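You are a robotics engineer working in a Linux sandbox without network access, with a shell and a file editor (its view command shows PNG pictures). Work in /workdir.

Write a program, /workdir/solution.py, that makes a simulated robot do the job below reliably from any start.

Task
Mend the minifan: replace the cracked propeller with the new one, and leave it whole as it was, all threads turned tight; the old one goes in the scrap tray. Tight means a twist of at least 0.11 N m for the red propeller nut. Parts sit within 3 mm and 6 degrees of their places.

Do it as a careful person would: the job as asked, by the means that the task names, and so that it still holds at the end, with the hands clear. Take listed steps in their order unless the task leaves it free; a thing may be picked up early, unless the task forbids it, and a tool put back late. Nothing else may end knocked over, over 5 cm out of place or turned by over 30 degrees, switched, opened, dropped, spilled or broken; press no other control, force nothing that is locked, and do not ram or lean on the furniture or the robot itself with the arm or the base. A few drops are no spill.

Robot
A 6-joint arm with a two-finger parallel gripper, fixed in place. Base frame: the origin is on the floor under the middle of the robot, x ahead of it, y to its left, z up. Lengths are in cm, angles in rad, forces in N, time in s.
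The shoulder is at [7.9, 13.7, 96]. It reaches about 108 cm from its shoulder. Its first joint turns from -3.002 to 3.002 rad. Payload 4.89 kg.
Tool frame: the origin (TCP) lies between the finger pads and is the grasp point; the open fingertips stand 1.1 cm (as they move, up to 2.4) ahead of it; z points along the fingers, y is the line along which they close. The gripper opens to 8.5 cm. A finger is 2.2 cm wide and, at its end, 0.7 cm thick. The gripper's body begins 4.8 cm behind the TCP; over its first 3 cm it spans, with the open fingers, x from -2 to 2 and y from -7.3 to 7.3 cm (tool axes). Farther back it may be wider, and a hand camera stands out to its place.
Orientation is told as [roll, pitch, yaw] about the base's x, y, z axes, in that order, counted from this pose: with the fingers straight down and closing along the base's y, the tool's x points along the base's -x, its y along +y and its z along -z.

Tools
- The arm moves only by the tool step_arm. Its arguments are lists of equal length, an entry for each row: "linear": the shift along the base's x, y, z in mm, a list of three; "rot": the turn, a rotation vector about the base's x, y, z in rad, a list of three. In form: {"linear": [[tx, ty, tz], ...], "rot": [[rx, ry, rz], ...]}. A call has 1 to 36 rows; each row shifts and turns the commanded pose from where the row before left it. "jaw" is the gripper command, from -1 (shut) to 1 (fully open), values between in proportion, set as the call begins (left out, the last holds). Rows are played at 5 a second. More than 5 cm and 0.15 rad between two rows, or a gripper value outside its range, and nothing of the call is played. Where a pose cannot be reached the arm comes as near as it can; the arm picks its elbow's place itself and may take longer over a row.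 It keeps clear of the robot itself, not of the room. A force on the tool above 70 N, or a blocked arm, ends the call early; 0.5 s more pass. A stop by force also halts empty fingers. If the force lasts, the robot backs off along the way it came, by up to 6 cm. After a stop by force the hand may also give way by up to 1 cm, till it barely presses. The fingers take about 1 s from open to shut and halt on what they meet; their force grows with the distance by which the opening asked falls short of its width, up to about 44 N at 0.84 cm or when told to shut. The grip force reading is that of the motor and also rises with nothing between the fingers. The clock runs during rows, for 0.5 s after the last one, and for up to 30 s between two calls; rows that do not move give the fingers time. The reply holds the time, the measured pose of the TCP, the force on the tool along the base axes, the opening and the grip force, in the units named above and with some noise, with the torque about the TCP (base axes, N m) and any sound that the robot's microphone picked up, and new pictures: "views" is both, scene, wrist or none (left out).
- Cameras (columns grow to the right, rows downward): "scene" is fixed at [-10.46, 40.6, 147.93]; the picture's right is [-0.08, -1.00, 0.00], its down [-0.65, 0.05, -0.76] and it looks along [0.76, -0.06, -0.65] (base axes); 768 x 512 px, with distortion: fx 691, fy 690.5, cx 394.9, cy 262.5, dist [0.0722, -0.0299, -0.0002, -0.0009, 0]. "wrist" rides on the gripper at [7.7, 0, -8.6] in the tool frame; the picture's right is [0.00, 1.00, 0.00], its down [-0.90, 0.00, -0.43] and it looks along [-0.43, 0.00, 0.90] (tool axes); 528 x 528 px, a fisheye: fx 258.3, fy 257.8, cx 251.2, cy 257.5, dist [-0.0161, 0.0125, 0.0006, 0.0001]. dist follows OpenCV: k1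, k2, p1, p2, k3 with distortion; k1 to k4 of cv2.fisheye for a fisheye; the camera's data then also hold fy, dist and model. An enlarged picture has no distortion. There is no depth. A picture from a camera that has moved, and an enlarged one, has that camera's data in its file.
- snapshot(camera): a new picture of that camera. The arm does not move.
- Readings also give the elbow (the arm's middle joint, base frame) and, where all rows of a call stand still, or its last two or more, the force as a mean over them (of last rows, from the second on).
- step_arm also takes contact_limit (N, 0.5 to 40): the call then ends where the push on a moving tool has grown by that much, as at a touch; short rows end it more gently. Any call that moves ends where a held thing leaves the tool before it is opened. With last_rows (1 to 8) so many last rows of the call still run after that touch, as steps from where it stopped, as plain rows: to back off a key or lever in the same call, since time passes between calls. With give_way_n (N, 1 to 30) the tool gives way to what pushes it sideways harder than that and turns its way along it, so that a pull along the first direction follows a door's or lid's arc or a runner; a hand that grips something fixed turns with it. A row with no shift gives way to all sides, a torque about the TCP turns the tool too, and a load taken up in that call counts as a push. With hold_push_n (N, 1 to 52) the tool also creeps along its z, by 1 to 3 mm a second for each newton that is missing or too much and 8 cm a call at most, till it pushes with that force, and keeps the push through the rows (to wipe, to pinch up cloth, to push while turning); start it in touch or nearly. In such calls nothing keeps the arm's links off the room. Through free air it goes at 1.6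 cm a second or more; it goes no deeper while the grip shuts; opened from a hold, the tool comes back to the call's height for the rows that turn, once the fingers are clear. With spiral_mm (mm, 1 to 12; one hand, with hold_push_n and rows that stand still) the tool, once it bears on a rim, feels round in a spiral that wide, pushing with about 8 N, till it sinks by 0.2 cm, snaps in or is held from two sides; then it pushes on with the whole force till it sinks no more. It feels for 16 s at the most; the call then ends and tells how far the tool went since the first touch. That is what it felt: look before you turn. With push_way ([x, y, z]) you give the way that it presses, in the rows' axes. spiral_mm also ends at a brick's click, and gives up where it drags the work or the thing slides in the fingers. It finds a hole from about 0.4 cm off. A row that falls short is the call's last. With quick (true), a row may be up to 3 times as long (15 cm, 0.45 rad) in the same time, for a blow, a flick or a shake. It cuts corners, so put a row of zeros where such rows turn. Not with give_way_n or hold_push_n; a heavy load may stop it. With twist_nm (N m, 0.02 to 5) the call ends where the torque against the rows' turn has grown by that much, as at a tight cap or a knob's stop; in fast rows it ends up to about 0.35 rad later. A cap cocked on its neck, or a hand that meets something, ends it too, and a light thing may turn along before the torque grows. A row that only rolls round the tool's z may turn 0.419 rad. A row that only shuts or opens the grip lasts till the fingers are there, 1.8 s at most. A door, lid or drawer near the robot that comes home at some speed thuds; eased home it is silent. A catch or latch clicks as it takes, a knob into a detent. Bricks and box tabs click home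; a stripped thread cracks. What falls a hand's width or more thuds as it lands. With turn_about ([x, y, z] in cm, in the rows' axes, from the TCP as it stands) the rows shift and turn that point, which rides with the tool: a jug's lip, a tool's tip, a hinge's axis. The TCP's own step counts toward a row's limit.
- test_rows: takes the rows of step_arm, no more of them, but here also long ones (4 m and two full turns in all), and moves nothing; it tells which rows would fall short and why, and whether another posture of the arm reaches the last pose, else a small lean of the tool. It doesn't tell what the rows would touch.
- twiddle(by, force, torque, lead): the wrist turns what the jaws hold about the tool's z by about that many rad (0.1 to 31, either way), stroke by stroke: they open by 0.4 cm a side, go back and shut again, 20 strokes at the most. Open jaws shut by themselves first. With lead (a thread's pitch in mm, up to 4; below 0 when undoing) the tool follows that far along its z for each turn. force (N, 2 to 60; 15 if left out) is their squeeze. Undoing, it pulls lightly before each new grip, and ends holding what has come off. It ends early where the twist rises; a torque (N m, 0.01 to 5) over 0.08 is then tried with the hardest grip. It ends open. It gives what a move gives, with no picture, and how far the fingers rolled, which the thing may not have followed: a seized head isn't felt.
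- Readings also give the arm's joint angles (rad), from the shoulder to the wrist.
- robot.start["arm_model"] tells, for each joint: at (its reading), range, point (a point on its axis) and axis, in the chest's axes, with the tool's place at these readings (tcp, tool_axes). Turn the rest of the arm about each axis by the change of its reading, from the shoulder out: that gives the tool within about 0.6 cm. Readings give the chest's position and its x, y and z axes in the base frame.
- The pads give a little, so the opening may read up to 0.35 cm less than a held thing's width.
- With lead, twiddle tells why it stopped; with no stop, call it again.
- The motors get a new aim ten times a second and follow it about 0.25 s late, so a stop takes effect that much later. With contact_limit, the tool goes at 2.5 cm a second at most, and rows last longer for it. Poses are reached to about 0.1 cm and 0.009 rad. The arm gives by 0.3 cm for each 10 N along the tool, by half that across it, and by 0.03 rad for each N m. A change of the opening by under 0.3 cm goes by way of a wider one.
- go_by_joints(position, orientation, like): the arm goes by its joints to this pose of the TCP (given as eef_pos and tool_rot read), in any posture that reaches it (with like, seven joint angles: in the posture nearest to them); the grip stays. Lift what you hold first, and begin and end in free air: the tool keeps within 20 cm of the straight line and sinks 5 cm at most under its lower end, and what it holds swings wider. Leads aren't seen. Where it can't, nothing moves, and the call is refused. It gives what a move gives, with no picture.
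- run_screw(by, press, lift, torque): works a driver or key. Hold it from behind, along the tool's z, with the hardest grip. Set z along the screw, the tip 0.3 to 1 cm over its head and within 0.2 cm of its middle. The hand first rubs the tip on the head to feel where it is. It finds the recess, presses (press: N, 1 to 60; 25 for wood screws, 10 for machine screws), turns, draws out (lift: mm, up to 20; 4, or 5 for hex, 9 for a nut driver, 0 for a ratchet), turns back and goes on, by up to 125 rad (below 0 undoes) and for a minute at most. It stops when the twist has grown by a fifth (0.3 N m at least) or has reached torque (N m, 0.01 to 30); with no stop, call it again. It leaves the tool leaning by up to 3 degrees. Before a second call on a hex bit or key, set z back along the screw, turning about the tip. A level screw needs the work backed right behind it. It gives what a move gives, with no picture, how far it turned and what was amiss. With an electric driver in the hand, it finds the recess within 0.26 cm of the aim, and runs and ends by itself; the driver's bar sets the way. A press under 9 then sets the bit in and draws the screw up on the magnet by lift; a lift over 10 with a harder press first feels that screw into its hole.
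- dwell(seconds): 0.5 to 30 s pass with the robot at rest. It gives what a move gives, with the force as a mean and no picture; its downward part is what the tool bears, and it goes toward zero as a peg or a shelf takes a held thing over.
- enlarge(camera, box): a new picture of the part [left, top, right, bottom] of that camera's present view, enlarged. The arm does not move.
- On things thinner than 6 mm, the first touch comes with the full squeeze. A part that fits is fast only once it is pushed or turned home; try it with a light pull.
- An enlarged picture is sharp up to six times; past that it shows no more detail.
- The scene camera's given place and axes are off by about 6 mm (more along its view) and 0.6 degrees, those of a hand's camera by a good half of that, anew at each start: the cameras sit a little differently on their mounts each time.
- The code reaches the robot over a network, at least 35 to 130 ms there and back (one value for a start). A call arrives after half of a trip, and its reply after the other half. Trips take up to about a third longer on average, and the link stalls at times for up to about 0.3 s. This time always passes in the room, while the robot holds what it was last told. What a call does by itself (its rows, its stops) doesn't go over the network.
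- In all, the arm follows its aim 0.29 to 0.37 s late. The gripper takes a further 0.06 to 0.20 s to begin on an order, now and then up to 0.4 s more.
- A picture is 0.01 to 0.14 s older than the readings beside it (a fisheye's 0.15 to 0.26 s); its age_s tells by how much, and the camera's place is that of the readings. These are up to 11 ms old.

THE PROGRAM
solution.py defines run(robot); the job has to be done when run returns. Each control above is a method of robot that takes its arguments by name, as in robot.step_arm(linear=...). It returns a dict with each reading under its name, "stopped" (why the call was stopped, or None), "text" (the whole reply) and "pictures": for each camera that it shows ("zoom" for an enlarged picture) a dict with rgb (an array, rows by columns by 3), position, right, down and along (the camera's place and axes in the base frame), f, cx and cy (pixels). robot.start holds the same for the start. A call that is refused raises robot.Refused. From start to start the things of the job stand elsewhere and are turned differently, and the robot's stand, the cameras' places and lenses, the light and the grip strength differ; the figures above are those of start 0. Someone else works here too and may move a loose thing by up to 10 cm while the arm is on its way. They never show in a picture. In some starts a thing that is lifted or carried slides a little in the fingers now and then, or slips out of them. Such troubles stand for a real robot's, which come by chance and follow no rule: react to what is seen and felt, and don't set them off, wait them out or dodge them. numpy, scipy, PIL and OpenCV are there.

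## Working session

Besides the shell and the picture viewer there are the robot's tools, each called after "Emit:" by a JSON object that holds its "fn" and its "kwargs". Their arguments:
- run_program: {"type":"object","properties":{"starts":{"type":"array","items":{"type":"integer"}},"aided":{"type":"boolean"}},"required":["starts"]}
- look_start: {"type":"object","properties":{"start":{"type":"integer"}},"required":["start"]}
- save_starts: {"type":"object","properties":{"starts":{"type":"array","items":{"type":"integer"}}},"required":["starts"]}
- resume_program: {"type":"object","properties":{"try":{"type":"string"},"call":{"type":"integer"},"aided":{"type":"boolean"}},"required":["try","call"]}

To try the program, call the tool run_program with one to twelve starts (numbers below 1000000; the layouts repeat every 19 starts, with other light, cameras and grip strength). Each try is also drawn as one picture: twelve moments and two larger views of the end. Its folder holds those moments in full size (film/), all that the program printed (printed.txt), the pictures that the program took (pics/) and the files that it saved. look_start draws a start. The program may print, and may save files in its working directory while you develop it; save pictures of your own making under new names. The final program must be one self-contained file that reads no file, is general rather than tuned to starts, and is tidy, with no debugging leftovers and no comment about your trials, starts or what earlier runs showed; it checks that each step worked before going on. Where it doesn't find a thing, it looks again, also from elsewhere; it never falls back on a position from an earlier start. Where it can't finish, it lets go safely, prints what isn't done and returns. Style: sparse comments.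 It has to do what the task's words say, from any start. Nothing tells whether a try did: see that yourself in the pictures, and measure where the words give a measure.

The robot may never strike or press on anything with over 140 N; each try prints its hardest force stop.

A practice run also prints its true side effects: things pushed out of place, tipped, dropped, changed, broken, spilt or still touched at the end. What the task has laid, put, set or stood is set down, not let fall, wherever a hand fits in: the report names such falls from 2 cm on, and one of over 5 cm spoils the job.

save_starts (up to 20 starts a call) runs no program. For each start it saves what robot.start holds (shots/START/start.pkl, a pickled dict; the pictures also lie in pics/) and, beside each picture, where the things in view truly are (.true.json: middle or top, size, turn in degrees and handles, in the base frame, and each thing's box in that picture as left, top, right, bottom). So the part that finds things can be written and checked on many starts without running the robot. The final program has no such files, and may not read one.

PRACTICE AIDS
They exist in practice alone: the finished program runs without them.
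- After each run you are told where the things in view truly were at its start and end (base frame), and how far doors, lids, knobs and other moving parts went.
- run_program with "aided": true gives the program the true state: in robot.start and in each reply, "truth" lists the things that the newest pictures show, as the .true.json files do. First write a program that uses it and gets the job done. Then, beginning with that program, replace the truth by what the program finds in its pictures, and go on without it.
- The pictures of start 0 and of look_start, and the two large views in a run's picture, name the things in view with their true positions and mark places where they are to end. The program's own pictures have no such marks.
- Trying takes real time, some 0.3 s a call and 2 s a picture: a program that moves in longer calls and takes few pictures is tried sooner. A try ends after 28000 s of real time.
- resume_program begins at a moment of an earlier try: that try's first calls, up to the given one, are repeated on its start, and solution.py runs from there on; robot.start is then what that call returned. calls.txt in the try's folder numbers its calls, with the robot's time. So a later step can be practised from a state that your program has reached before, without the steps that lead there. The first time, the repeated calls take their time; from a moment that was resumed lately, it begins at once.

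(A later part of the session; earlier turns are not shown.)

Emit:
{"fn": "resume_program", "kwargs": {"try": "008_start0", "call": 184, "aided": true}}

```text
start 0: the program ran to its end; ended at 673 s after 36 calls; force stops 0; side effects: desk guard is still touched; picture: runs/009_start0/film.png
truly, at the start (base frame, cm): new propeller middle [63.4, 45.7, 74.1], turned -34.0 degrees; red propeller nut middle [47.7, 60.5, 84.1], turned -45.0 degrees; small wire guard middle [47.7, 60.5, 85.0], turned -45.0 degrees; cracked propeller middle [47.6, 60.1, 81.9], turned -45.0 degrees; scrap tray top [73.9, 31.5, 73.3], turned -45.0 degrees
truly, at the end (base frame, cm): new propeller middle [47.7, 60.2, 81.9], turned -44.0 degrees; red propeller nut middle [47.7, 60.6, 84.1], turned -67.0 degrees; small wire guard middle [47.7, 60.6, 85.0], turned -45.0 degrees; cracked propeller middle [73.7, 31.2, 74.5], turned -44.0 degrees; scrap tray top [73.9, 31.5, 73.3], turned -45.0 degrees; desk minifan middle [47.7, 60.6, 78.4], turned -56.0 degrees; repair board middle [51.2, 54.1, 72.4], turned -45.0 degrees; steel parts dish middle [53.7, 77.8, 73.3], turned -45.0 degrees; spinner nut middle [48.0, 86.3, 73.3], turned -45.0 degrees; left table drawer middle [32.1, 75.7, 61.1], slid to 0.0 (shut 0.0, open 30.0); right table drawer middle [64.3, 43.5, 61.1], slid to 0.0 (shut 0.0, open 30.0); grease brush middle [34.2, 90.8, 72.4], turned -45.0 degrees; guard nut middle [43.1, 94.1, 72.8], turned -45.0 degrees; minifan leaflet middle [84.9, 51.7, 85.3], turned -45.0 degrees; scrap tray middle [73.9, 31.5, 74.0], turned -45.0 degrees
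truly, parts that move: left table drawer slides from 0 (shut) to 300 (open) mm: 0 at the start, 0 to 0 on the way, 0 at the end; right table drawer slides from 0 (shut) to 300 (open) mm: 0 at the start, 0 to 0 on the way, 0 at the end; rim ring clip turns from 0 (shut) to 80 (open) degrees: 80 at the start, 80 to 80 on the way, 80 at the end
3]', 'heard: snap']
go t 656.4 p [47.76, 60.51, 88.32] r [0.004, -0.009, 0.777] F [0.9, -6.1, 12.1] T [0.0, 0.08, 0.02] w 4.41 g 42.4 j6 0.007 stop None ['mean force: [0.88, -5.42, 12.45]']
go t 658.2 p [47.76, 60.53, 88.32] r [0.004, -0.009, 0.777] F [0.4, -6.3, 17.2] T [-0.08, 0.11, 0.02] w 4.41 g 43.2 j6 0.007 stop None ['mean force: [0.77, -6.1, 16.71]']
go t 660.0 p [47.76, 60.54, 88.32] r [0.004, -0.009, 0.777] F [0.2, -6.0, 20.5] T [-0.13, 0.1, -0.02] w 4.41 g 42.7 j6 0.007 stop None ['mean force: [-0.31, -6.69, 20.39]']
    new propeller [47.7, 60.1, 81.9] -44.0 0 [80.7, 83.1]
    red propeller nut [47.8, 60.5, 84.1] -67.0 0 [83.1, 85.0]
    small wire guard [47.8, 60.5, 85.0] -45.0 0 [82.8, 87.2]
    cracked propeller [73.7, 31.1, 74.5] -44.0 0 [73.3, 75.7]
    desk minifan [47.8, 60.5, 78.4] -56.0 0 [72.9, 84.0]
go t 661.7 p [47.76, 60.55, 88.32] r [0.004, -0.009, 0.777] F [0.6, -7.0, 20.1] T [-0.07, 0.1, 0.02] w 4.41 g 42.1 j6 0.007 stop None ['mean force: [-0.38, -6.91, 20.51]']
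go t 663.2 p [47.76, 60.56, 88.32] r [0.004, -0.011, 0.777] F [1.0, -6.7, 16.7] T [-0.05, 0.07, -0.01] w 4.41 g 42.7 j6 0.007 stop None ['mean force: [0.24, -6.1, 16.99]']
go t 664.8 p [47.76, 60.56, 88.31] r [0.004, -0.011, 0.777] F [0.3, -5.8, 17.5] T [-0.07, 0.05, 0.03] w 4.41 g 43.1 j6 0.007 stop None ['mean force: [0.42, -6.21, 16.33]']
go t 666.3 p [47.76, 60.56, 88.31] r [0.004, -0.011, 0.777] F [1.1, -3.0, 11.8] T [-0.01, 0.01, 0.03] w 4.41 g 42.7 j6 0.007 stop None ['mean force: [1.24, -3.24, 12.54]']
go t 667.9 p [47.76, 60.57, 88.31] r [0.004, -0.009, 0.777] F [0.6, -5.4, 10.5] T [-0.02, 0.02, 0.01] w 4.41 g 42.9 j6 0.007 stop None ['mean force: [1.06, -5.3, 10.96]']
go t 669.4 p [47.76, 60.58, 88.31] r [0.004, -0.009, 0.777] F [1.5, -4.1, 8.7] T [0.02, -0.01, 0.0] w 4.41 g 43.0 j6 0.007 stop None ['mean force: [1.27, -4.98, 8.6]']
go t 671.0 p [47.75, 60.58, 88.31] r [0.004, -0.009, 0.775] F [3.0, -1.9, 7.1] T [0.03, -0.01, 0.01] w 4.41 g 42.3 j6 0.007 stop None ['mean force: [2.26, -1.61, 6.25]']
go t 672.5 p [47.75, 60.58, 88.31] r [0.004, -0.009, 0.775] F [2.9, -1.1, 4.6] T [0.0, -0.02, 0.03] w 4.41 g 42.5 j6 0.007 stop None ['mean force: [2.64, -1.29, 4.23]']
    new propeller [47.7, 60.2, 81.9] -44.0 0 [80.7, 83.1]
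    red propeller nut [47.7, 60.6, 84.1] -67.0 0 [83.1, 85.0]
    small wire guard [47.7, 60.6, 85.0] -45.0 0 [82.8, 87.2]
    cracked propeller [73.7, 31.2, 74.5] -44.0 0 [73.3, 75.7]
    desk minifan [47.7, 60.6, 78.4] -56.0 0 [72.9, 84.0]
```

```bash
cd /workdir; cat runs/009_start0/printed.txt | grep -v 'propeller' | cut -c1-230
```

```text
jaw t 622.6 p [47.72, 60.49, 86.11] r [0.0, 0.003, -0.236] F [-0.3, -1.8, 0.1] T [0.0, 0.01, 0.03] w 6.06 g 0.0 j6 1.018 stop None ['mean force: [-0.03, -0.04, 0.22]']
go t 625.0 p [47.74, 60.42, 93.95] r [0.002, -0.007, 0.777] F [-0.2, -0.3, 0.3] T [-0.01, -0.01, -0.02] w 6.06 g 0.0 j6 0.005 stop None []
go t 627.0 p [29.87, 75.34, 94.08] r [-0.002, -0.005, 0.777] F [0.1, 0.1, 0.5] T [-0.01, 0.01, -0.04] w 6.06 g 0.0 j6 0.319 stop None []
go t 628.4 p [30.05, 75.37, 82.0] r [0.0, -0.005, 0.777] F [-0.6, -0.2, -0.3] T [0.01, -0.01, -0.03] w 6.06 g 0.0 j6 0.316 stop None []
go t 629.5 p [30.04, 75.3, 78.28] r [0.0, -0.005, 0.777] F [-0.5, 0.8, 0.1] T [0.01, 0.02, 0.0] w 6.06 g 0.0 j6 0.316 stop None []
go t 630.7 p [30.16, 75.26, 78.36] r [0.002, -0.007, 0.777] F [-1.0, 0.2, -0.3] T [0.0, 0.0, 0.0] w 6.06 g 0.0 j6 0.314 stop None []
jaw t 633.0 p [30.15, 75.26, 78.38] r [0.002, -0.005, 0.777] F [0.1, -0.5, -0.4] T [0.01, -0.02, 0.03] w 4.41 g 42.6 j6 0.314 stop None ['mean force: [-0.13, -0.1, 0.31]']
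go t 634.6 p [29.9, 75.33, 93.89] r [0.002, -0.005, 0.777] F [-0.6, -0.3, -0.6] T [0.01, 0.01, 0.01] w 4.41 g 42.7 j6 0.318 stop None []
go t 636.5 p [47.66, 60.36, 94.08] r [0.004, -0.007, 0.777] F [-0.1, 0.7, -0.1] T [0.01, -0.04, 0.01] w 4.41 g 42.6 j6 0.005 stop None []
go t 637.7 p [47.77, 60.34, 89.84] r [0.002, -0.007, 0.777] F [0.9, -0.2, -0.7] T [0.0, 0.02, 0.01] w 4.41 g 42.5 j6 0.005 stop None []
go t 638.8 p [47.77, 60.53, 89.76] r [0.002, -0.007, 0.777] F [-0.1, 0.3, -0.9] T [0.01, 0.02, 0.01] w 4.41 g 42.6 j6 0.007 stop None []
    small wire guard [47.8, 60.5, 86.4] -45.0 0 [84.2, 88.6]
    desk minifan [47.8, 60.5, 78.4] -56.0 0 [72.9, 84.0]
go t 640.7 p [47.71, 60.6, 89.57] r [0.002, -0.007, 0.777] F [-0.1, -0.4, -0.8] T [0.03, 0.03, -0.02] w 4.41 g 42.9 j6 0.007 stop None ['mean force: [0.01, 0.05, -0.95]']
go t 642.4 p [47.72, 60.61, 89.39] r [0.002, -0.007, 0.777] F [0.0, -0.1, -1.2] T [-0.03, -0.02, -0.01] w 4.41 g 42.4 j6 0.007 stop None ['mean force: [-0.12, 0.02, -1.21]']
go t 644.2 p [47.72, 60.59, 89.24] r [0.002, -0.007, 0.777] F [0.3, 0.8, -1.3] T [0.0, -0.02, 0.03] w 4.41 g 42.3 j6 0.007 stop None ['mean force: [0.19, 0.06, -0.84]']
go t 645.9 p [47.65, 60.62, 88.92] r [0.002, -0.007, 0.777] F [-0.2, -0.6, -1.0] T [0.0, -0.01, 0.02] w 4.41 g 42.4 j6 0.009 stop None ['mean force: [0.35, 0.03, -0.86]']
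go t 647.7 p [47.71, 60.65, 88.8] r [-0.007, -0.003, 0.775] F [1.0, -2.0, 0.9] T [-0.24, -0.11, -0.04] w 4.41 g 42.0 j6 0.012 stop None ['mean force: [0.43, -2.02, 1.46]']
go t 649.4 p [47.73, 60.61, 88.72] r [-0.009, -0.005, 0.776] F [0.1, 0.3, 3.2] T [-0.32, -0.15, 0.0] w 4.41 g 42.8 j6 0.01 stop None ['mean force: [0.74, -1.03, 2.78]']
go t 651.2 p [47.74, 60.55, 88.44] r [-0.004, -0.009, 0.777] F [3.4, -2.6, 1.7] T [-0.03, -0.17, 0.05] w 4.41 g 42.8 j6 0.009 stop None ['mean force: [2.54, -1.71, 1.39]']
go t 652.9 p [47.74, 60.56, 88.4] r [-0.004, -0.011, 0.777] F [2.5, -4.6, 4.3] T [-0.06, -0.19, 0.03] w 4.41 g 42.8 j6 0.009 stop None ['mean force: [1.68, -3.68, 3.96]']
go t 654.7 p [47.76, 60.51, 88.32] r [0.004, -0.009, 0.777] F [2.1, -4.8, 6.0] T [0.02, 0.0, 0.01] w 4.41 g 42.2 j6 0.005 stop None ['mean force: [1.84, -4.83, 6.43]', 'heard: snap']
go t 656.4 p [47.76, 60.51, 88.32] r [0.004, -0.009, 0.777] F [0.9, -6.1, 12.1] T [0.0, 0.08, 0.02] w 4.41 g 42.4 j6 0.007 stop None ['mean force: [0.88, -5.42, 12.45]']
go t 658.2 p [47.76, 60.53, 88.32] r [0.004, -0.009, 0.777] F [0.4, -6.3, 17.2] T [-0.08, 0.11, 0.02] w 4.41 g 43.2 j6 0.007 stop None ['mean force: [0.77, -6.1, 16.71]']
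go t 660.0 p [47.76, 60.54, 88.32] r [0.004, -0.009, 0.777] F [0.2, -6.0, 20.5] T [-0.13, 0.1, -0.02] w 4.41 g 42.7 j6 0.007 stop None ['mean force: [-0.31, -6.69, 20.39]']
    small wire guard [47.8, 60.5, 85.0] -45.0 0 [82.8, 87.2]
    desk minifan [47.8, 60.5, 78.4] -56.0 0 [72.9, 84.0]
go t 661.7 p [47.76, 60.55, 88.32] r [0.004, -0.009, 0.777] F [0.6, -7.0, 20.1] T [-0.07, 0.1, 0.02] w 4.41 g 42.1 j6 0.007 stop None ['mean force: [-0.38, -6.91, 20.51]']
go t 663.2 p [47.76, 60.56, 88.32] r [0.004, -0.011, 0.777] F [1.0, -6.7, 16.7] T [-0.05, 0.07, -0.01] w 4.41 g 42.7 j6 0.007 stop None ['mean force: [0.24, -6.1, 16.99]']
go t 664.8 p [47.76, 60.56, 88.31] r [0.004, -0.011, 0.777] F [0.3, -5.8, 17.5] T [-0.07, 0.05, 0.03] w 4.41 g 43.1 j6 0.007 stop None ['mean force: [0.42, -6.21, 16.33]']
go t 666.3 p [47.76, 60.56, 88.31] r [0.004, -0.011, 0.777] F [1.1, -3.0, 11.8] T [-0.01, 0.01, 0.03] w 4.41 g 42.7 j6 0.007 stop None ['mean force: [1.24, -3.24, 12.54]']
go t 667.9 p [47.76, 60.57, 88.31] r [0.004, -0.009, 0.777] F [0.6, -5.4, 10.5] T [-0.02, 0.02, 0.01] w 4.41 g 42.9 j6 0.007 stop None ['mean force: [1.06, -5.3, 10.96]']
go t 669.4 p [47.76, 60.58, 88.31] r [0.004, -0.009, 0.777] F [1.5, -4.1, 8.7] T [0.02, -0.01, 0.0] w 4.41 g 43.0 j6 0.007 stop None ['mean force: [1.27, -4.98, 8.6]']
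go t 671.0 p [47.75, 60.58, 88.31] r [0.004, -0.009, 0.775] F [3.0, -1.9, 7.1] T [0.03, -0.01, 0.01] w 4.41 g 42.3 j6 0.007 stop None ['mean force: [2.26, -1.61, 6.25]']
go t 672.5 p [47.75, 60.58, 88.31] r [0.004, -0.009, 0.775] F [2.9, -1.1, 4.6] T [0.0, -0.02, 0.03] w 4.41 g 42.5 j6 0.007 stop None ['mean force: [2.64, -1.29, 4.23]']
    small wire guard [47.7, 60.6, 85.0] -45.0 0 [82.8, 87.2]
    desk minifan [47.7, 60.6, 78.4] -56.0 0 [72.9, 84.0]
```

```bash
cd /workdir/dev; cat > a1.py <<'EOF'
import numpy as np, cv2, pickle
from scipy.spatial.transform import Rotation as Rot
U = np.array([1, -1, 0]) / 2 ** .5; V = np.array([1, 1, 0]) / 2 ** .5; Z = np.array([0, 0, 1.])
Y0 = np.pi / 4
SKIP = ('t','eef_pos','tool_rot','wrist_force','wrist_torque','width','grip_force','joint angles','elbow','chest position','chest axes','stopped')
def axes(c): return np.array([c['right'],c['down'],c['along']],float)
def project(c,P):
    q=(np.asarray(P,float)-np.asarray(c['position']))@axes(c).T
    x,y,z=q[...,0],q[...,1],q[...,2]
    r=np.hypot(x,y)+1e-12; th=np.arctan2(r,z); k=c['dist']
    t=th*(1+k[0]*th**2+k[1]*th**4+k[2]*th**6+k[3]*th**8); u,v=x/r*t,y/r*t
    return np.stack([c['cx']+c['f']*u,c['cy']+c.get('fy',c['f'])*v],-1)
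def frame(r): return Rot.from_euler('xyz', r['tool_rot']).as_matrix() @ np.diag([-1., 1, -1])
class Arm:
    def __init__(s, robot):
        s.r = robot; s.last = robot.start; s.n = 0
        c = robot.start['pictures']['wrist']; T = frame(s.last)
        s.cam = dict(c); s.cp = T.T @ (c['position'] - s.p); s.ca = axes(c) @ T
    @property
    def p(s): return np.array(s.last['eef_pos'], float)
    @property
    def R(s): return Rot.from_euler('xyz', s.last['tool_rot'])
    def show(s, tag=''):
        l = s.last
        print(tag, l['t'], l['eef_pos'], l['tool_rot'], 'F', l['wrist_force'], 'T', l['wrist_torque'], 'w', l['width'], 'g', l['grip_force'], (l['stopped'] or '')[:90], [x for x in l['text'].split('\n') if not x.split(':')[0] in SKIP and not x.startswith(('joints allow', 'stopped'))])
    def rows(s, d, w, n, still=0, tag='go', **kw):
        rows = [(np.asarray(d) * 10 / n, np.asarray(w) / n)] * n + [(np.zeros(3), np.zeros(3))] * still
        while rows:
            c, rows = rows[:36], rows[36:]
            s.last = s.r.step_arm(linear=[list(map(float, a)) for a, b in c], rot=[list(map(float, b)) for a, b in c], **kw)
            if s.last['stopped']: break
        s.show(tag)
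        return s.last
    def go(s, p=None, rpy=None, step=4.5, rstep=0.14, **kw):
        p = s.p if p is None else np.array(p, float)
        R = s.R if rpy is None else rpy if isinstance(rpy, Rot) else Rot.from_euler('xyz', [0, 0, rpy])
        d = p - s.p; w = (R * s.R.inv()).as_rotvec()
        return s.rows(d, w, int(max(1, np.ceil(np.linalg.norm(d) / step), np.ceil(np.linalg.norm(w) / rstep))), **kw)
    def exact(s, p, yaw):
        for i in range(4):
            s.go(p, yaw, still=1)
            if np.linalg.norm((p - s.p)[:2]) < 0.07: break
    def jaw(s, w):
        return s.rows(Z * 0, Z * 0, 1, tag='jaw', jaw=float(np.clip(w / 8.5 * 2 - 1, -1, 1)))
    def spin(s, a, dz=0., rate=0.4, **kw):
        return s.rows(Z * dz, frame(s.last)[:, 2] * -a, int(np.ceil(abs(a) / rate)), tag='spin', **kw)
    def keep(s, name, rep):
        s.n += 1
        pickle.dump(rep, open('%03d_%s.pkl' % (s.n, name), 'wb'))
        s.T = {t['name']: t for t in rep['truth']}
        print('PIC', s.n, name, [(k[:9], t.get('centre', t.get('top')), t.get('yaw'), t.get('tilt')) for k, t in s.T.items() if any(x in k for x in ('propeller', 'wire guard', 'desk minifan', 'scrap'))])
        return rep
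    def snap(s, name, cam='wrist'): return s.keep(name, s.r.snapshot(camera=cam))
    def zoom(s, name, P, rad):
        T = frame(s.last); c = dict(s.cam); c['position'] = s.p + T @ s.cp
        c['right'], c['down'], c['along'] = s.ca @ T.T
        u = project(c, P); h = float(np.clip(258 * rad / np.linalg.norm(P - c['position']) * 1.1, 44, 150))
        u = np.clip(u, h, 528 - h)
        return s.keep(name, s.r.enlarge(camera='wrist', box=[int(u[0] - h), int(u[1] - h), int(u[0] + h), int(u[1] + h)]))
    def above(s, P, h, yaw=Y0):
        s.go(P + Z * (h - 8.6) + 7.7 * np.array([np.cos(yaw), np.sin(yaw), 0]), yaw, still=2)
    def where(s, name):
        t = s.T[name]; c = np.array(t['centre'])
        if name.endswith(' propeller'):
            c = c - Rot.from_euler('z', t['yaw'] + 45, degrees=True).apply([-0.07, -0.37, 0])
        c[2] = t['foot_top_z'][1]
        return c

def pick(a, name, rad, opening, rise, safe, yaw=Y0, lift=True):
    for k in range(3):
        a.snap('ov')
        P = a.where(name)
        a.go(np.r_[a.p[:2], max(safe, a.p[2])])
        a.go(np.r_[P[:2], safe], Y0)
        a.above(P, 16)
        a.zoom('top_' + name.split()[0], P, rad)
        Q = a.where(name)
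        if np.linalg.norm(Q - P) > 0.3:
            print('MOVED', name, P, Q); continue
        a.go(P + Z * (rise + 3.5), yaw, still=2, jaw=opening / 8.5 * 2 - 1)
        a.zoom('pre_' + name.split()[0], P, rad)
        Q = a.where(name)
        if np.linalg.norm(Q - P) > 0.3:
            print('MOVED2', name, P, Q); continue
        a.go(P + Z * rise, yaw, contact_limit=8)
        a.exact(P + Z * rise, yaw)
        a.jaw(0)
        if a.last['width'] > 2: return P
        print('MISSED', name); a.jaw(opening)
    raise SystemError('no pick')

class Lost(Exception): pass
def held(a, tag, name):
    a.rows(Z * 0, Z * 0, 1)
    a.zoom('held_' + tag, a.p - Z, 3)
    if name in a.T: print('HELD', name, np.round(a.where(name) - a.p, 2), a.T[name]['yaw'], a.T[name]['tilt'])
    if a.last['width'] < 2:
        print('LOST', name); a.snap('lost', 'scene'); a.jaw(8.5); a.go(np.r_[a.p[:2], 97], still=3); a.snap('lost'); raise Lost()

def carry(a, name, z, xy, yaw=Y0):
    held(a, 'a_' + name.split()[0], name)
    a.go(np.r_[a.p[:2], z])
    if a.last['width'] > 2: a.go(np.r_[xy[:2], z], yaw)
    held(a, 'b_' + name.split()[0], name)

def setdown(a, name, floor, opening, lim=4):
    off = a.p[2] - a.T[name]['foot_top_z'][0]
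    a.go(np.r_[a.p[:2], floor + off + 0.8])
    a.go(np.r_[a.p[:2], floor + off - 0.8], step=0.2, contact_limit=lim)
    a.jaw(opening)
    a.go(a.p + Z * 5)

def retry(f):
    for k in range(3):
        try: return f()
        except Lost: pass

def run(robot):
    a = Arm(robot); a.keep('start', robot.start)
    G, N, O, W = 'small wire guard', 'red propeller nut', 'cracked propeller', 'new propeller'
    K = a.where(G); tray = np.array(a.T['scrap tray']['top'])
    a.go(np.r_[K[:2] - 4 * V[:2], 109], Y0, still=2); a.snap('overview')
    K = a.where(G)
    for i, (yaw, tilt, h, off) in enumerate([(0, 0, 24, 0), (0, 0, 14, 0), (1.3, 0, 14, 0), (1.3, 0.4, 15, 0), (0, 0.44, 15, 0), (-1.3, 0.4, 15, 0), (-1.3, 0, 14, 0), (0, 0, 13, 7.7)]):
        R = Rot.from_euler('z', Y0 + yaw) * Rot.from_euler('y', tilt)
        T = R.as_matrix() @ np.diag([-1., 1, -1])
        a.go(K + Z * h - T @ a.cp - off * V, R, still=2)
        a.zoom('cal', K, 3)
    def guard_off():
        P = pick(a, G, 3, 6.5, 1.0, 96)
        carry(a, G, 91.5, K - 23 * U - 2 * V)
        setdown(a, G, 72.9, 6.5)
    retry(guard_off)
    P = pick(a, N, 3, 4.2, 0.8, 93, lift=False)
    a.jaw(4.2)
    j1 = a.last['joint angles'][0]
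    for k in range(12):
        a.spin(a.last['joint angles'][6] - 2.8)
        a.jaw(0)
        if k == 0:
            a.spin(0.4, rate=0.05); a.spin(5.2, 0.089)
        else: a.spin(5.6, 0.089)
        z0 = a.p[2]
        a.rows(Z * 0.5, Z * 0, 5, tag='pull', contact_limit=3, still=3)
        if not a.last['stopped']: break
        a.rows(Z * (z0 - a.p[2]), Z * 0, 1, tag='back')
        a.jaw(4.2)
    a.go(a.p + Z * 1.5); a.spin(a.last['joint angles'][6])
    first = [True]
    def nut_off():
        if not first[0]: pick(a, N, 3, 4.2, 0.8, 93)
        first[0] = False
        carry(a, N, 88.5, K - 11 * U - 10 * V)
        setdown(a, N, 72.9, 4.2, 3)
    retry(nut_off)
    a.jaw(8.5); a.go(np.r_[a.p[:2], 100]); a.go(np.r_[tray[:2] - 10 * U[:2] - 4 * V[:2], 102], Y0, still=2); a.snap('trayview')
    def old_off():
        pick(a, O, 7, 4.8, 1.4, 93)
        a.go(a.p + Z * 3.5, step=0.5, contact_limit=10)
        carry(a, O, 89.5, np.array(a.T['scrap tray'].get('top', a.T['scrap tray'].get('centre'))) if 'scrap tray' in a.T else tray)
        a.snap('overtray')
        setdown(a, O, 73.3, 4.8, 3)
    retry(old_off)
    a.go(np.r_[a.p[:2], 93]); a.snap('afterdrop'); a.above(a.where('desk minifan'), 16); S = a.where('desk minifan'); a.zoom('shaft', S, 3); a.zoom('shaftwide', S, 10)
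    def new_on():
        pick(a, W, 7, 4.8, 1.4, 93)
        carry(a, W, 89.5, S + 7.7 * V)
        a.zoom('shaft_held', S, 3); a.snap('shaft_heldw')
        F = a.where('desk minifan'); off = a.where(W) - a.p
        a.exact(np.r_[F[:2] - off[:2], 88.3], Y0)
        a.zoom('aim', a.p - Z * 2, 3)
        a.go(a.p - Z * 4.5, step=0.3, contact_limit=7)
        held(a, 'c_new', W)
        a.jaw(4.8); a.go(a.p + Z * 6)
    retry(new_on)
    a.above(a.where('desk minifan'), 16); a.zoom('newseated', a.where(W), 3); a.zoom('newseatedw', a.where(W), 10)
    def nut_on():
        pick(a, N, 3, 4.2, 0.8, 93)
        carry(a, N, 89, a.where('desk minifan') if 'desk minifan' in a.T else S)
        F = a.where('desk minifan'); off = a.where(N) - a.p
        a.spin(a.last['joint angles'][6] + 2.8)
        held(a, 'c_red', N); off = a.where(N) - a.p
        a.exact(np.r_[F[:2] - off[:2], 87.4], a.last['tool_rot'][2])
        a.go(a.p - Z * 2, step=0.1, contact_limit=3)
        held(a, 'd_red', N)
    retry(nut_on)
    for k in range(10):
        if k:
            a.jaw(4.2); a.spin(a.last['joint angles'][6] + 2.8); a.jaw(0)
        a.spin(-5.6, -0.089, rate=0.4 if k < 5 else 0.16, twist_nm=0.1)
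        if a.last['stopped']:
            a.zoom('stop', a.p - Z, 3)
            if a.where(N)[2] < 85.15: break
    for k in range(25):
        a.spin(-0.025, still=1)
        if a.last['wrist_torque'][2] > 0.24: break
    a.jaw(4.2); a.go(a.p + Z * 6); a.spin(a.last['joint angles'][6])
    def guard_on():
        pick(a, G, 3, 6.5, 1.0, 93)
        carry(a, G, 91.5, S + 10 * V)
        a.snap('fan_held')
        F = a.where('desk minifan'); off = a.where(G) - a.p
        a.go(np.r_[F[:2], 91.5]); a.exact(np.r_[F[:2] - off[:2], 89.8], Y0)
        a.snap('guard_aim')
        a.go(a.p - Z * 2.4, step=0.15, contact_limit=12)
        a.snap('guard_seated')
        a.jaw(6.5); a.go(a.p + Z * 10)
    retry(guard_on)
    a.snap('end')
EOF
cp a1.py ../solution.py
```

```text
(no output)
```

Emit:
{"fn": "run_program", "kwargs": {"starts": [1,2], "aided": true}}

```text
start 1: the program ran to its end; ended at 412 s after 299 calls; force stops 0; side effects: none; picture: runs/010_start1/film.png
truly, at the start (base frame, cm): new propeller middle [62.0, 52.0, 74.1], turned 116.0 degrees; red propeller nut middle [51.3, 71.1, 84.1], turned -45.0 degrees; small wire guard middle [51.3, 71.1, 85.0], turned -45.0 degrees; cracked propeller middle [51.2, 70.7, 81.9], turned -45.0 degrees; scrap tray top [77.4, 42.1, 73.3], turned -45.0 degrees
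truly, at the end (base frame, cm): new propeller middle [48.7, 74.5, 81.9], turned 148.0 degrees; red propeller nut middle [48.7, 74.1, 84.1], turned -131.0 degrees; small wire guard middle [48.7, 74.1, 85.0], turned -44.0 degrees; cracked propeller middle [77.3, 41.9, 74.5], turned -46.0 degrees; scrap tray top [77.4, 42.1, 73.3], turned -45.0 degrees; desk minifan middle [48.7, 74.1, 78.4], turned -22.0 degrees; repair board middle [54.8, 64.7, 72.4], turned -45.0 degrees; steel parts dish middle [57.3, 88.4, 73.3], turned -45.0 degrees; spinner nut middle [51.6, 96.9, 73.3], turned -45.0 degrees; grease brush middle [37.8, 101.4, 72.4], turned -45.0 degrees; guard nut middle [46.7, 104.7, 72.8], turned -45.0 degrees; left table drawer middle [35.7, 86.3, 61.1], slid to 0.0 (shut 0.0, open 30.0); minifan leaflet middle [88.5, 62.3, 85.3], turned -45.0 degrees
truly, parts that move: left table drawer slides from 0 (shut) to 300 (open) mm: 0 at the start, 0 to 0 on the way, 0 at the end; right table drawer slides from 0 (shut) to 300 (open) mm: 0 at the start, 0 to 0 on the way, 0 at the end; rim ring clip turns from 0 (shut) to 80 (open) degrees: 80 at the start, 80 to 80 on the way, 80 at the end
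rope', [48.7, 74.5, 81.9], 148.0, 0), ('red prope', [48.7, 74.1, 84.1], -131.0, 0), ('small wir', [39.7, 83.8, 88.4], -44.0, 0), ('cracked p', [77.3, 41.9, 74.5], -46.0, 0), ('scrap tra', [77.4, 42.1, 73.3], -45.0, None), ('desk mini', [48.7, 74.1, 78.4], -22.0, 0)]
HELD small wire guard [-0.02  0.03 -0.83] -44.0 0
PIC 69 fan_held [('new prope', [48.7, 74.5, 81.9], 148.0, 0), ('red prope', [48.7, 74.1, 84.1], -131.0, 0), ('small wir', [39.7, 83.8, 88.4], -44.0, 0), ('cracked p', [77.3, 41.9, 74.5], -46.0, 0), ('scrap tra', [77.4, 42.1, 73.3], -45.0, None), ('desk mini', [48.7, 74.1, 78.4], -22.0, 0)]
go 400.4 [48.75, 74.13, 91.24] [0.002, 0.0, 0.778] F [0.3, -1.0, -0.6] T [0.02, 0.01, 0.02] w 4.39 g 32.2  []
go 401.5 [48.65, 74.16, 89.84] [0.0, 0.0, 0.787] F [-0.2, -0.7, -1.1] T [0.0, 0.03, -0.04] w 4.39 g 32.8  []
go 402.6 [48.69, 73.99, 89.82] [0.0, 0.0, 0.787] F [-0.5, 0.1, -0.8] T [0.0, 0.01, 0.01] w 4.39 g 32.3  []
go 403.8 [48.84, 74.0, 89.82] [0.0, 0.0, 0.787] F [0.3, 0.0, 0.0] T [0.01, -0.01, -0.01] w 4.39 g 32.2  []
go 404.9 [48.72, 74.18, 89.75] [0.0, 0.0, 0.787] F [0.2, 0.3, -1.4] T [0.0, -0.03, 0.0] w 4.39 g 32.1  []
PIC 70 guard_aim [('new prope', [48.7, 74.5, 81.9], 148.0, 0), ('red prope', [48.7, 74.1, 84.1], -131.0, 0), ('small wir', [48.7, 74.2, 86.6], -44.0, 0), ('cracked p', [77.3, 41.9, 74.5], -46.0, 0), ('scrap tra', [77.4, 42.1, 73.3], -45.0, None), ('desk mini', [48.7, 74.1, 78.4], -22.0, 0)]
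go 409.2 [48.71, 74.11, 88.16] [-0.003, -0.002, 0.787] F [-0.3, -0.3, 0.8] T [-0.06, -0.11, 0.02] w 4.39 g 32.6 stopped in row 17: the force on the tool changed by as much as was asked; the commanded po ['heard: snap']
PIC 71 guard_seated [('new prope', [48.7, 74.5, 81.9], 148.0, 0), ('red prope', [48.7, 74.1, 84.1], -131.0, 0), ('small wir', [48.7, 74.1, 85.0], -44.0, 0), ('cracked p', [77.3, 41.9, 74.5], -46.0, 0), ('scrap tra', [77.4, 42.1, 73.3], -45.0, None), ('desk mini', [48.7, 74.1, 78.4], -22.0, 0)]
jaw 410.6 [48.71, 74.11, 88.16] [-0.003, -0.002, 0.787] F [0.7, 0.0, -0.4] T [0.02, 0.0, -0.03] w 6.52 g 0.1  ['mean force: [-0.08, -0.09, 0.03]']
go 412.1 [48.69, 74.08, 98.14] [-0.003, -0.002, 0.787] F [0.2, -0.2, 0.6] T [-0.01, 0.02, -0.05] w 6.52 g 0.1  []
PIC 72 end [('new prope', [48.7, 74.5, 81.9], 148.0, 0), ('red prope', [48.7, 74.1, 84.1], -131.0, 0), ('small wir', [48.7, 74.1, 85.0], -44.0, 0), ('cracked p', [77.3, 41.9, 74.5], -46.0, 0), ('scrap tra', [77.4, 42.1, 73.3], -45.0, None), ('desk mini', [48.7, 74.1, 78.4], -22.0, 0)]

start 2: the program ran to its end; ended at 361 s after 268 calls; force stops 1, the hardest at 70 N; side effects: none; picture: runs/010_start2/film.png
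truly, at the start (base frame, cm): new propeller middle [67.7, 43.3, 74.1], turned 141.0 degrees; red propeller nut middle [58.3, 64.0, 84.1], turned -45.0 degrees; small wire guard middle [58.3, 64.0, 85.0], turned -45.0 degrees; cracked propeller middle [58.3, 63.6, 81.9], turned -45.0 degrees; scrap tray top [84.5, 35.0, 73.3], turned -45.0 degrees
truly, at the end (base frame, cm): new propeller middle [58.5, 64.9, 81.9], turned 26.0 degrees; red propeller nut middle [58.2, 65.1, 84.2], turned -24.0 degrees; small wire guard middle [58.2, 65.1, 85.0], turned -45.0 degrees; cracked propeller middle [84.3, 34.6, 74.5], turned -43.0 degrees; scrap tray top [84.5, 35.0, 73.3], turned -45.0 degrees; desk minifan middle [58.2, 65.1, 78.4], turned -34.0 degrees; repair board middle [61.8, 57.6, 72.4], turned -45.0 degrees; steel parts dish middle [64.3, 81.3, 73.3], turned -45.0 degrees; spinner nut middle [58.7, 89.8, 73.3], turned -45.0 degrees; grease brush middle [44.9, 94.4, 72.4], turned -45.0 degrees; guard nut middle [53.7, 97.6, 72.8], turned -45.0 degrees; minifan leaflet middle [95.6, 55.2, 85.3], turned -45.0 degrees; left table drawer middle [42.8, 79.2, 61.1], slid to 0.0 (shut 0.0, open 30.0); right table drawer middle [74.9, 47.0, 61.1], slid to 0.0 (shut 0.0, open 30.0)
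truly, parts that move: left table drawer slides from 0 (shut) to 300 (open) mm: 0 at the start, 0 to 0 on the way, 0 at the end; right table drawer slides from 0 (shut) to 300 (open) mm: 0 at the start, 0 to 0 on the way, 0 at the end; rim ring clip turns from 0 (shut) to 80 (open) degrees: 80 at the start, 80 to 80 on the way, 80 at the end
e', [58.5, 64.9, 81.9], 26.0, 0), ('red prope', [58.2, 65.1, 84.2], -24.0, 0), ('small wir', [59.3, 73.0, 88.2], -45.0, 0), ('cracked p', [84.3, 34.6, 74.5], -43.0, 0), ('scrap tra', [84.5, 35.0, 73.3], -45.0, None), ('desk mini', [58.2, 65.1, 78.4], -34.0, 0)]
HELD small wire guard [-0.04 -0.03 -0.84] -45.0 0
PIC 55 fan_held [('new prope', [58.5, 64.9, 81.9], 26.0, 0), ('red prope', [58.2, 65.1, 84.2], -24.0, 0), ('small wir', [59.3, 73.0, 88.2], -45.0, 0), ('cracked p', [84.3, 34.6, 74.5], -43.0, 0), ('scrap tra', [84.5, 35.0, 73.3], -45.0, None), ('desk mini', [58.2, 65.1, 78.4], -34.0, 0)]
go 351.8 [57.97, 64.96, 91.48] [0.002, -0.005, 0.785] F [-0.3, -1.1, 0.7] T [0.0, 0.0, -0.04] w 4.41 g 26.0  ['stops so far: 1, the hardest at 70 N']
go 352.9 [58.25, 65.2, 89.76] [-0.007, 0.0, 0.785] F [0.5, -0.4, -1.5] T [0.0, -0.02, -0.02] w 4.41 g 25.4  ['stops so far: 1, the hardest at 70 N']
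go 353.9 [58.28, 65.09, 89.85] [0.005, 0.004, 0.785] F [1.0, 0.1, -1.0] T [0.01, 0.04, -0.01] w 4.41 g 25.2  ['stops so far: 1, the hardest at 70 N']
PIC 56 guard_aim [('new prope', [58.5, 64.9, 81.9], 26.0, 0), ('red prope', [58.2, 65.1, 84.2], -24.0, 0), ('small wir', [58.2, 65.1, 86.7], -45.0, 0), ('cracked p', [84.3, 34.6, 74.5], -43.0, 0), ('scrap tra', [84.5, 35.0, 74.0], -45.0, 0), ('desk mini', [58.2, 65.1, 78.4], -34.0, 0)]
go 358.4 [58.19, 65.04, 88.17] [0.003, 0.002, 0.785] F [0.9, 0.2, 0.6] T [-0.02, -0.02, -0.01] w 4.41 g 26.1 stopped in row 17: the force on the tool changed by as much as was asked; the commanded po ['heard: snap', 'stops so far: 1, the hardest at 70 N']
PIC 57 guard_seated [('new prope', [58.5, 64.9, 81.9], 26.0, 0), ('red prope', [58.2, 65.1, 84.2], -24.0, 0), ('small wir', [58.2, 65.1, 85.0], -45.0, 0), ('cracked p', [84.3, 34.6, 74.5], -43.0, 0), ('scrap tra', [84.5, 35.0, 74.0], -45.0, 0), ('desk mini', [58.2, 65.1, 78.4], -34.0, 0)]
jaw 359.7 [58.19, 65.04, 88.17] [0.003, 0.002, 0.785] F [0.7, 0.2, 0.3] T [0.01, -0.02, -0.03] w 6.48 g 0.1  ['mean force: [0.04, -0.13, 0.04]', 'stops so far: 1, the hardest at 70 N']
go 361.0 [58.33, 65.21, 98.1] [0.003, 0.002, 0.785] F [0.7, -0.3, -0.6] T [0.03, -0.03, 0.0] w 6.48 g 0.1  ['stops so far: 1, the hardest at 70 N']
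PIC 58 end [('new prope', [58.5, 64.9, 81.9], 26.0, 0), ('red prope', [58.2, 65.1, 84.2], -24.0, 0), ('small wir', [58.2, 65.1, 85.0], -45.0, 0), ('cracked p', [84.3, 34.6, 74.5], -43.0, 0), ('scrap tra', [84.5, 35.0, 73.3], -45.0, None), ('desk mini', [58.2, 65.1, 78.4], -34.0, 0)]
```

```bash
cd /workdir; ls runs; grep -h 'MOVED\|LOST\|MISSED\|HELD' runs/01*_start[12]/printed.txt
```

```text
002_start0
003_start0
004_start0
005_start0
006_start0
007_start0
008_start0
009_start0
010_start1
010_start2
HELD small wire guard [-0.03 -0.06 -1.06] -45.0 0
HELD small wire guard [-0.15 -0.07 -1.02] -45.0 1
HELD red propeller nut [ 0.09  0.   -1.21] -120.0 1
HELD red propeller nut [ 0.08  0.07 -1.2 ] -124.0 1
HELD cracked propeller [-0.04 -0.01 -1.36] -46.0 0
HELD cracked propeller [-0.05 -0.01 -1.32] -46.0 1
HELD new propeller [-0.03 -0.08 -1.41] 116.0 0
HELD new propeller [ -0.07   0.14 -14.15] 129.0 0
LOST new propeller
HELD new propeller [ 0.02  0.02 -1.41] 128.0 0
HELD new propeller [  0.07  -0.09 -14.15] 122.0 0
LOST new propeller
HELD new propeller [ 0.01 -0.02 -1.45] 122.0 0
HELD new propeller [-0.03  0.03 -1.25] 121.0 1
HELD new propeller [ 0.02  0.05 -1.43] 121.0 0
HELD red propeller nut [ 0.04  0.03 -0.95] -124.0 0
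HELD red propeller nut [ 0.08  0.05 -0.97] -124.0 0
HELD red propeller nut [-0.07 -0.06 -0.99] 42.0 0
HELD red propeller nut [-0.03 -0.03 -0.95] 43.0 1
HELD small wire guard [-0.01  0.04 -0.96] -44.0 0
HELD small wire guard [-0.02  0.03 -0.83] -44.0 0
HELD small wire guard [-0.02  0.03 -0.98] -45.0 0
HELD small wire guard [ 0.    0.04 -0.91] -45.0 1
HELD red propeller nut [ 0.03  0.03 -0.87] -122.0 1
HELD red propeller nut [ 0.    0.01 -0.95] -119.0 0
HELD cracked propeller [-0.06 -0.1  -1.47] -42.0 0
HELD cracked propeller [-0.03 -0.07 -1.48] -43.0 0
HELD new propeller [ 0.01  0.03 -1.54] 141.0 0
HELD new propeller [-0.01 -0.01 -1.5 ] 143.0 0
HELD new propeller [ 0.04  0.08 -1.57] 143.0 0
HELD red propeller nut [ 0.01  0.02 -0.96] -119.0 0
HELD red propeller nut [-0.02 -0.08 -0.56] -120.0 0
HELD red propeller nut [-0.02  0.05 -0.61] 37.0 0
HELD red propeller nut [ 0.01  0.07 -0.62] 37.0 0
HELD small wire guard [ 0.03 -0.02 -0.95] -45.0 0
HELD small wire guard [-0.04 -0.03 -0.84] -45.0 0
```

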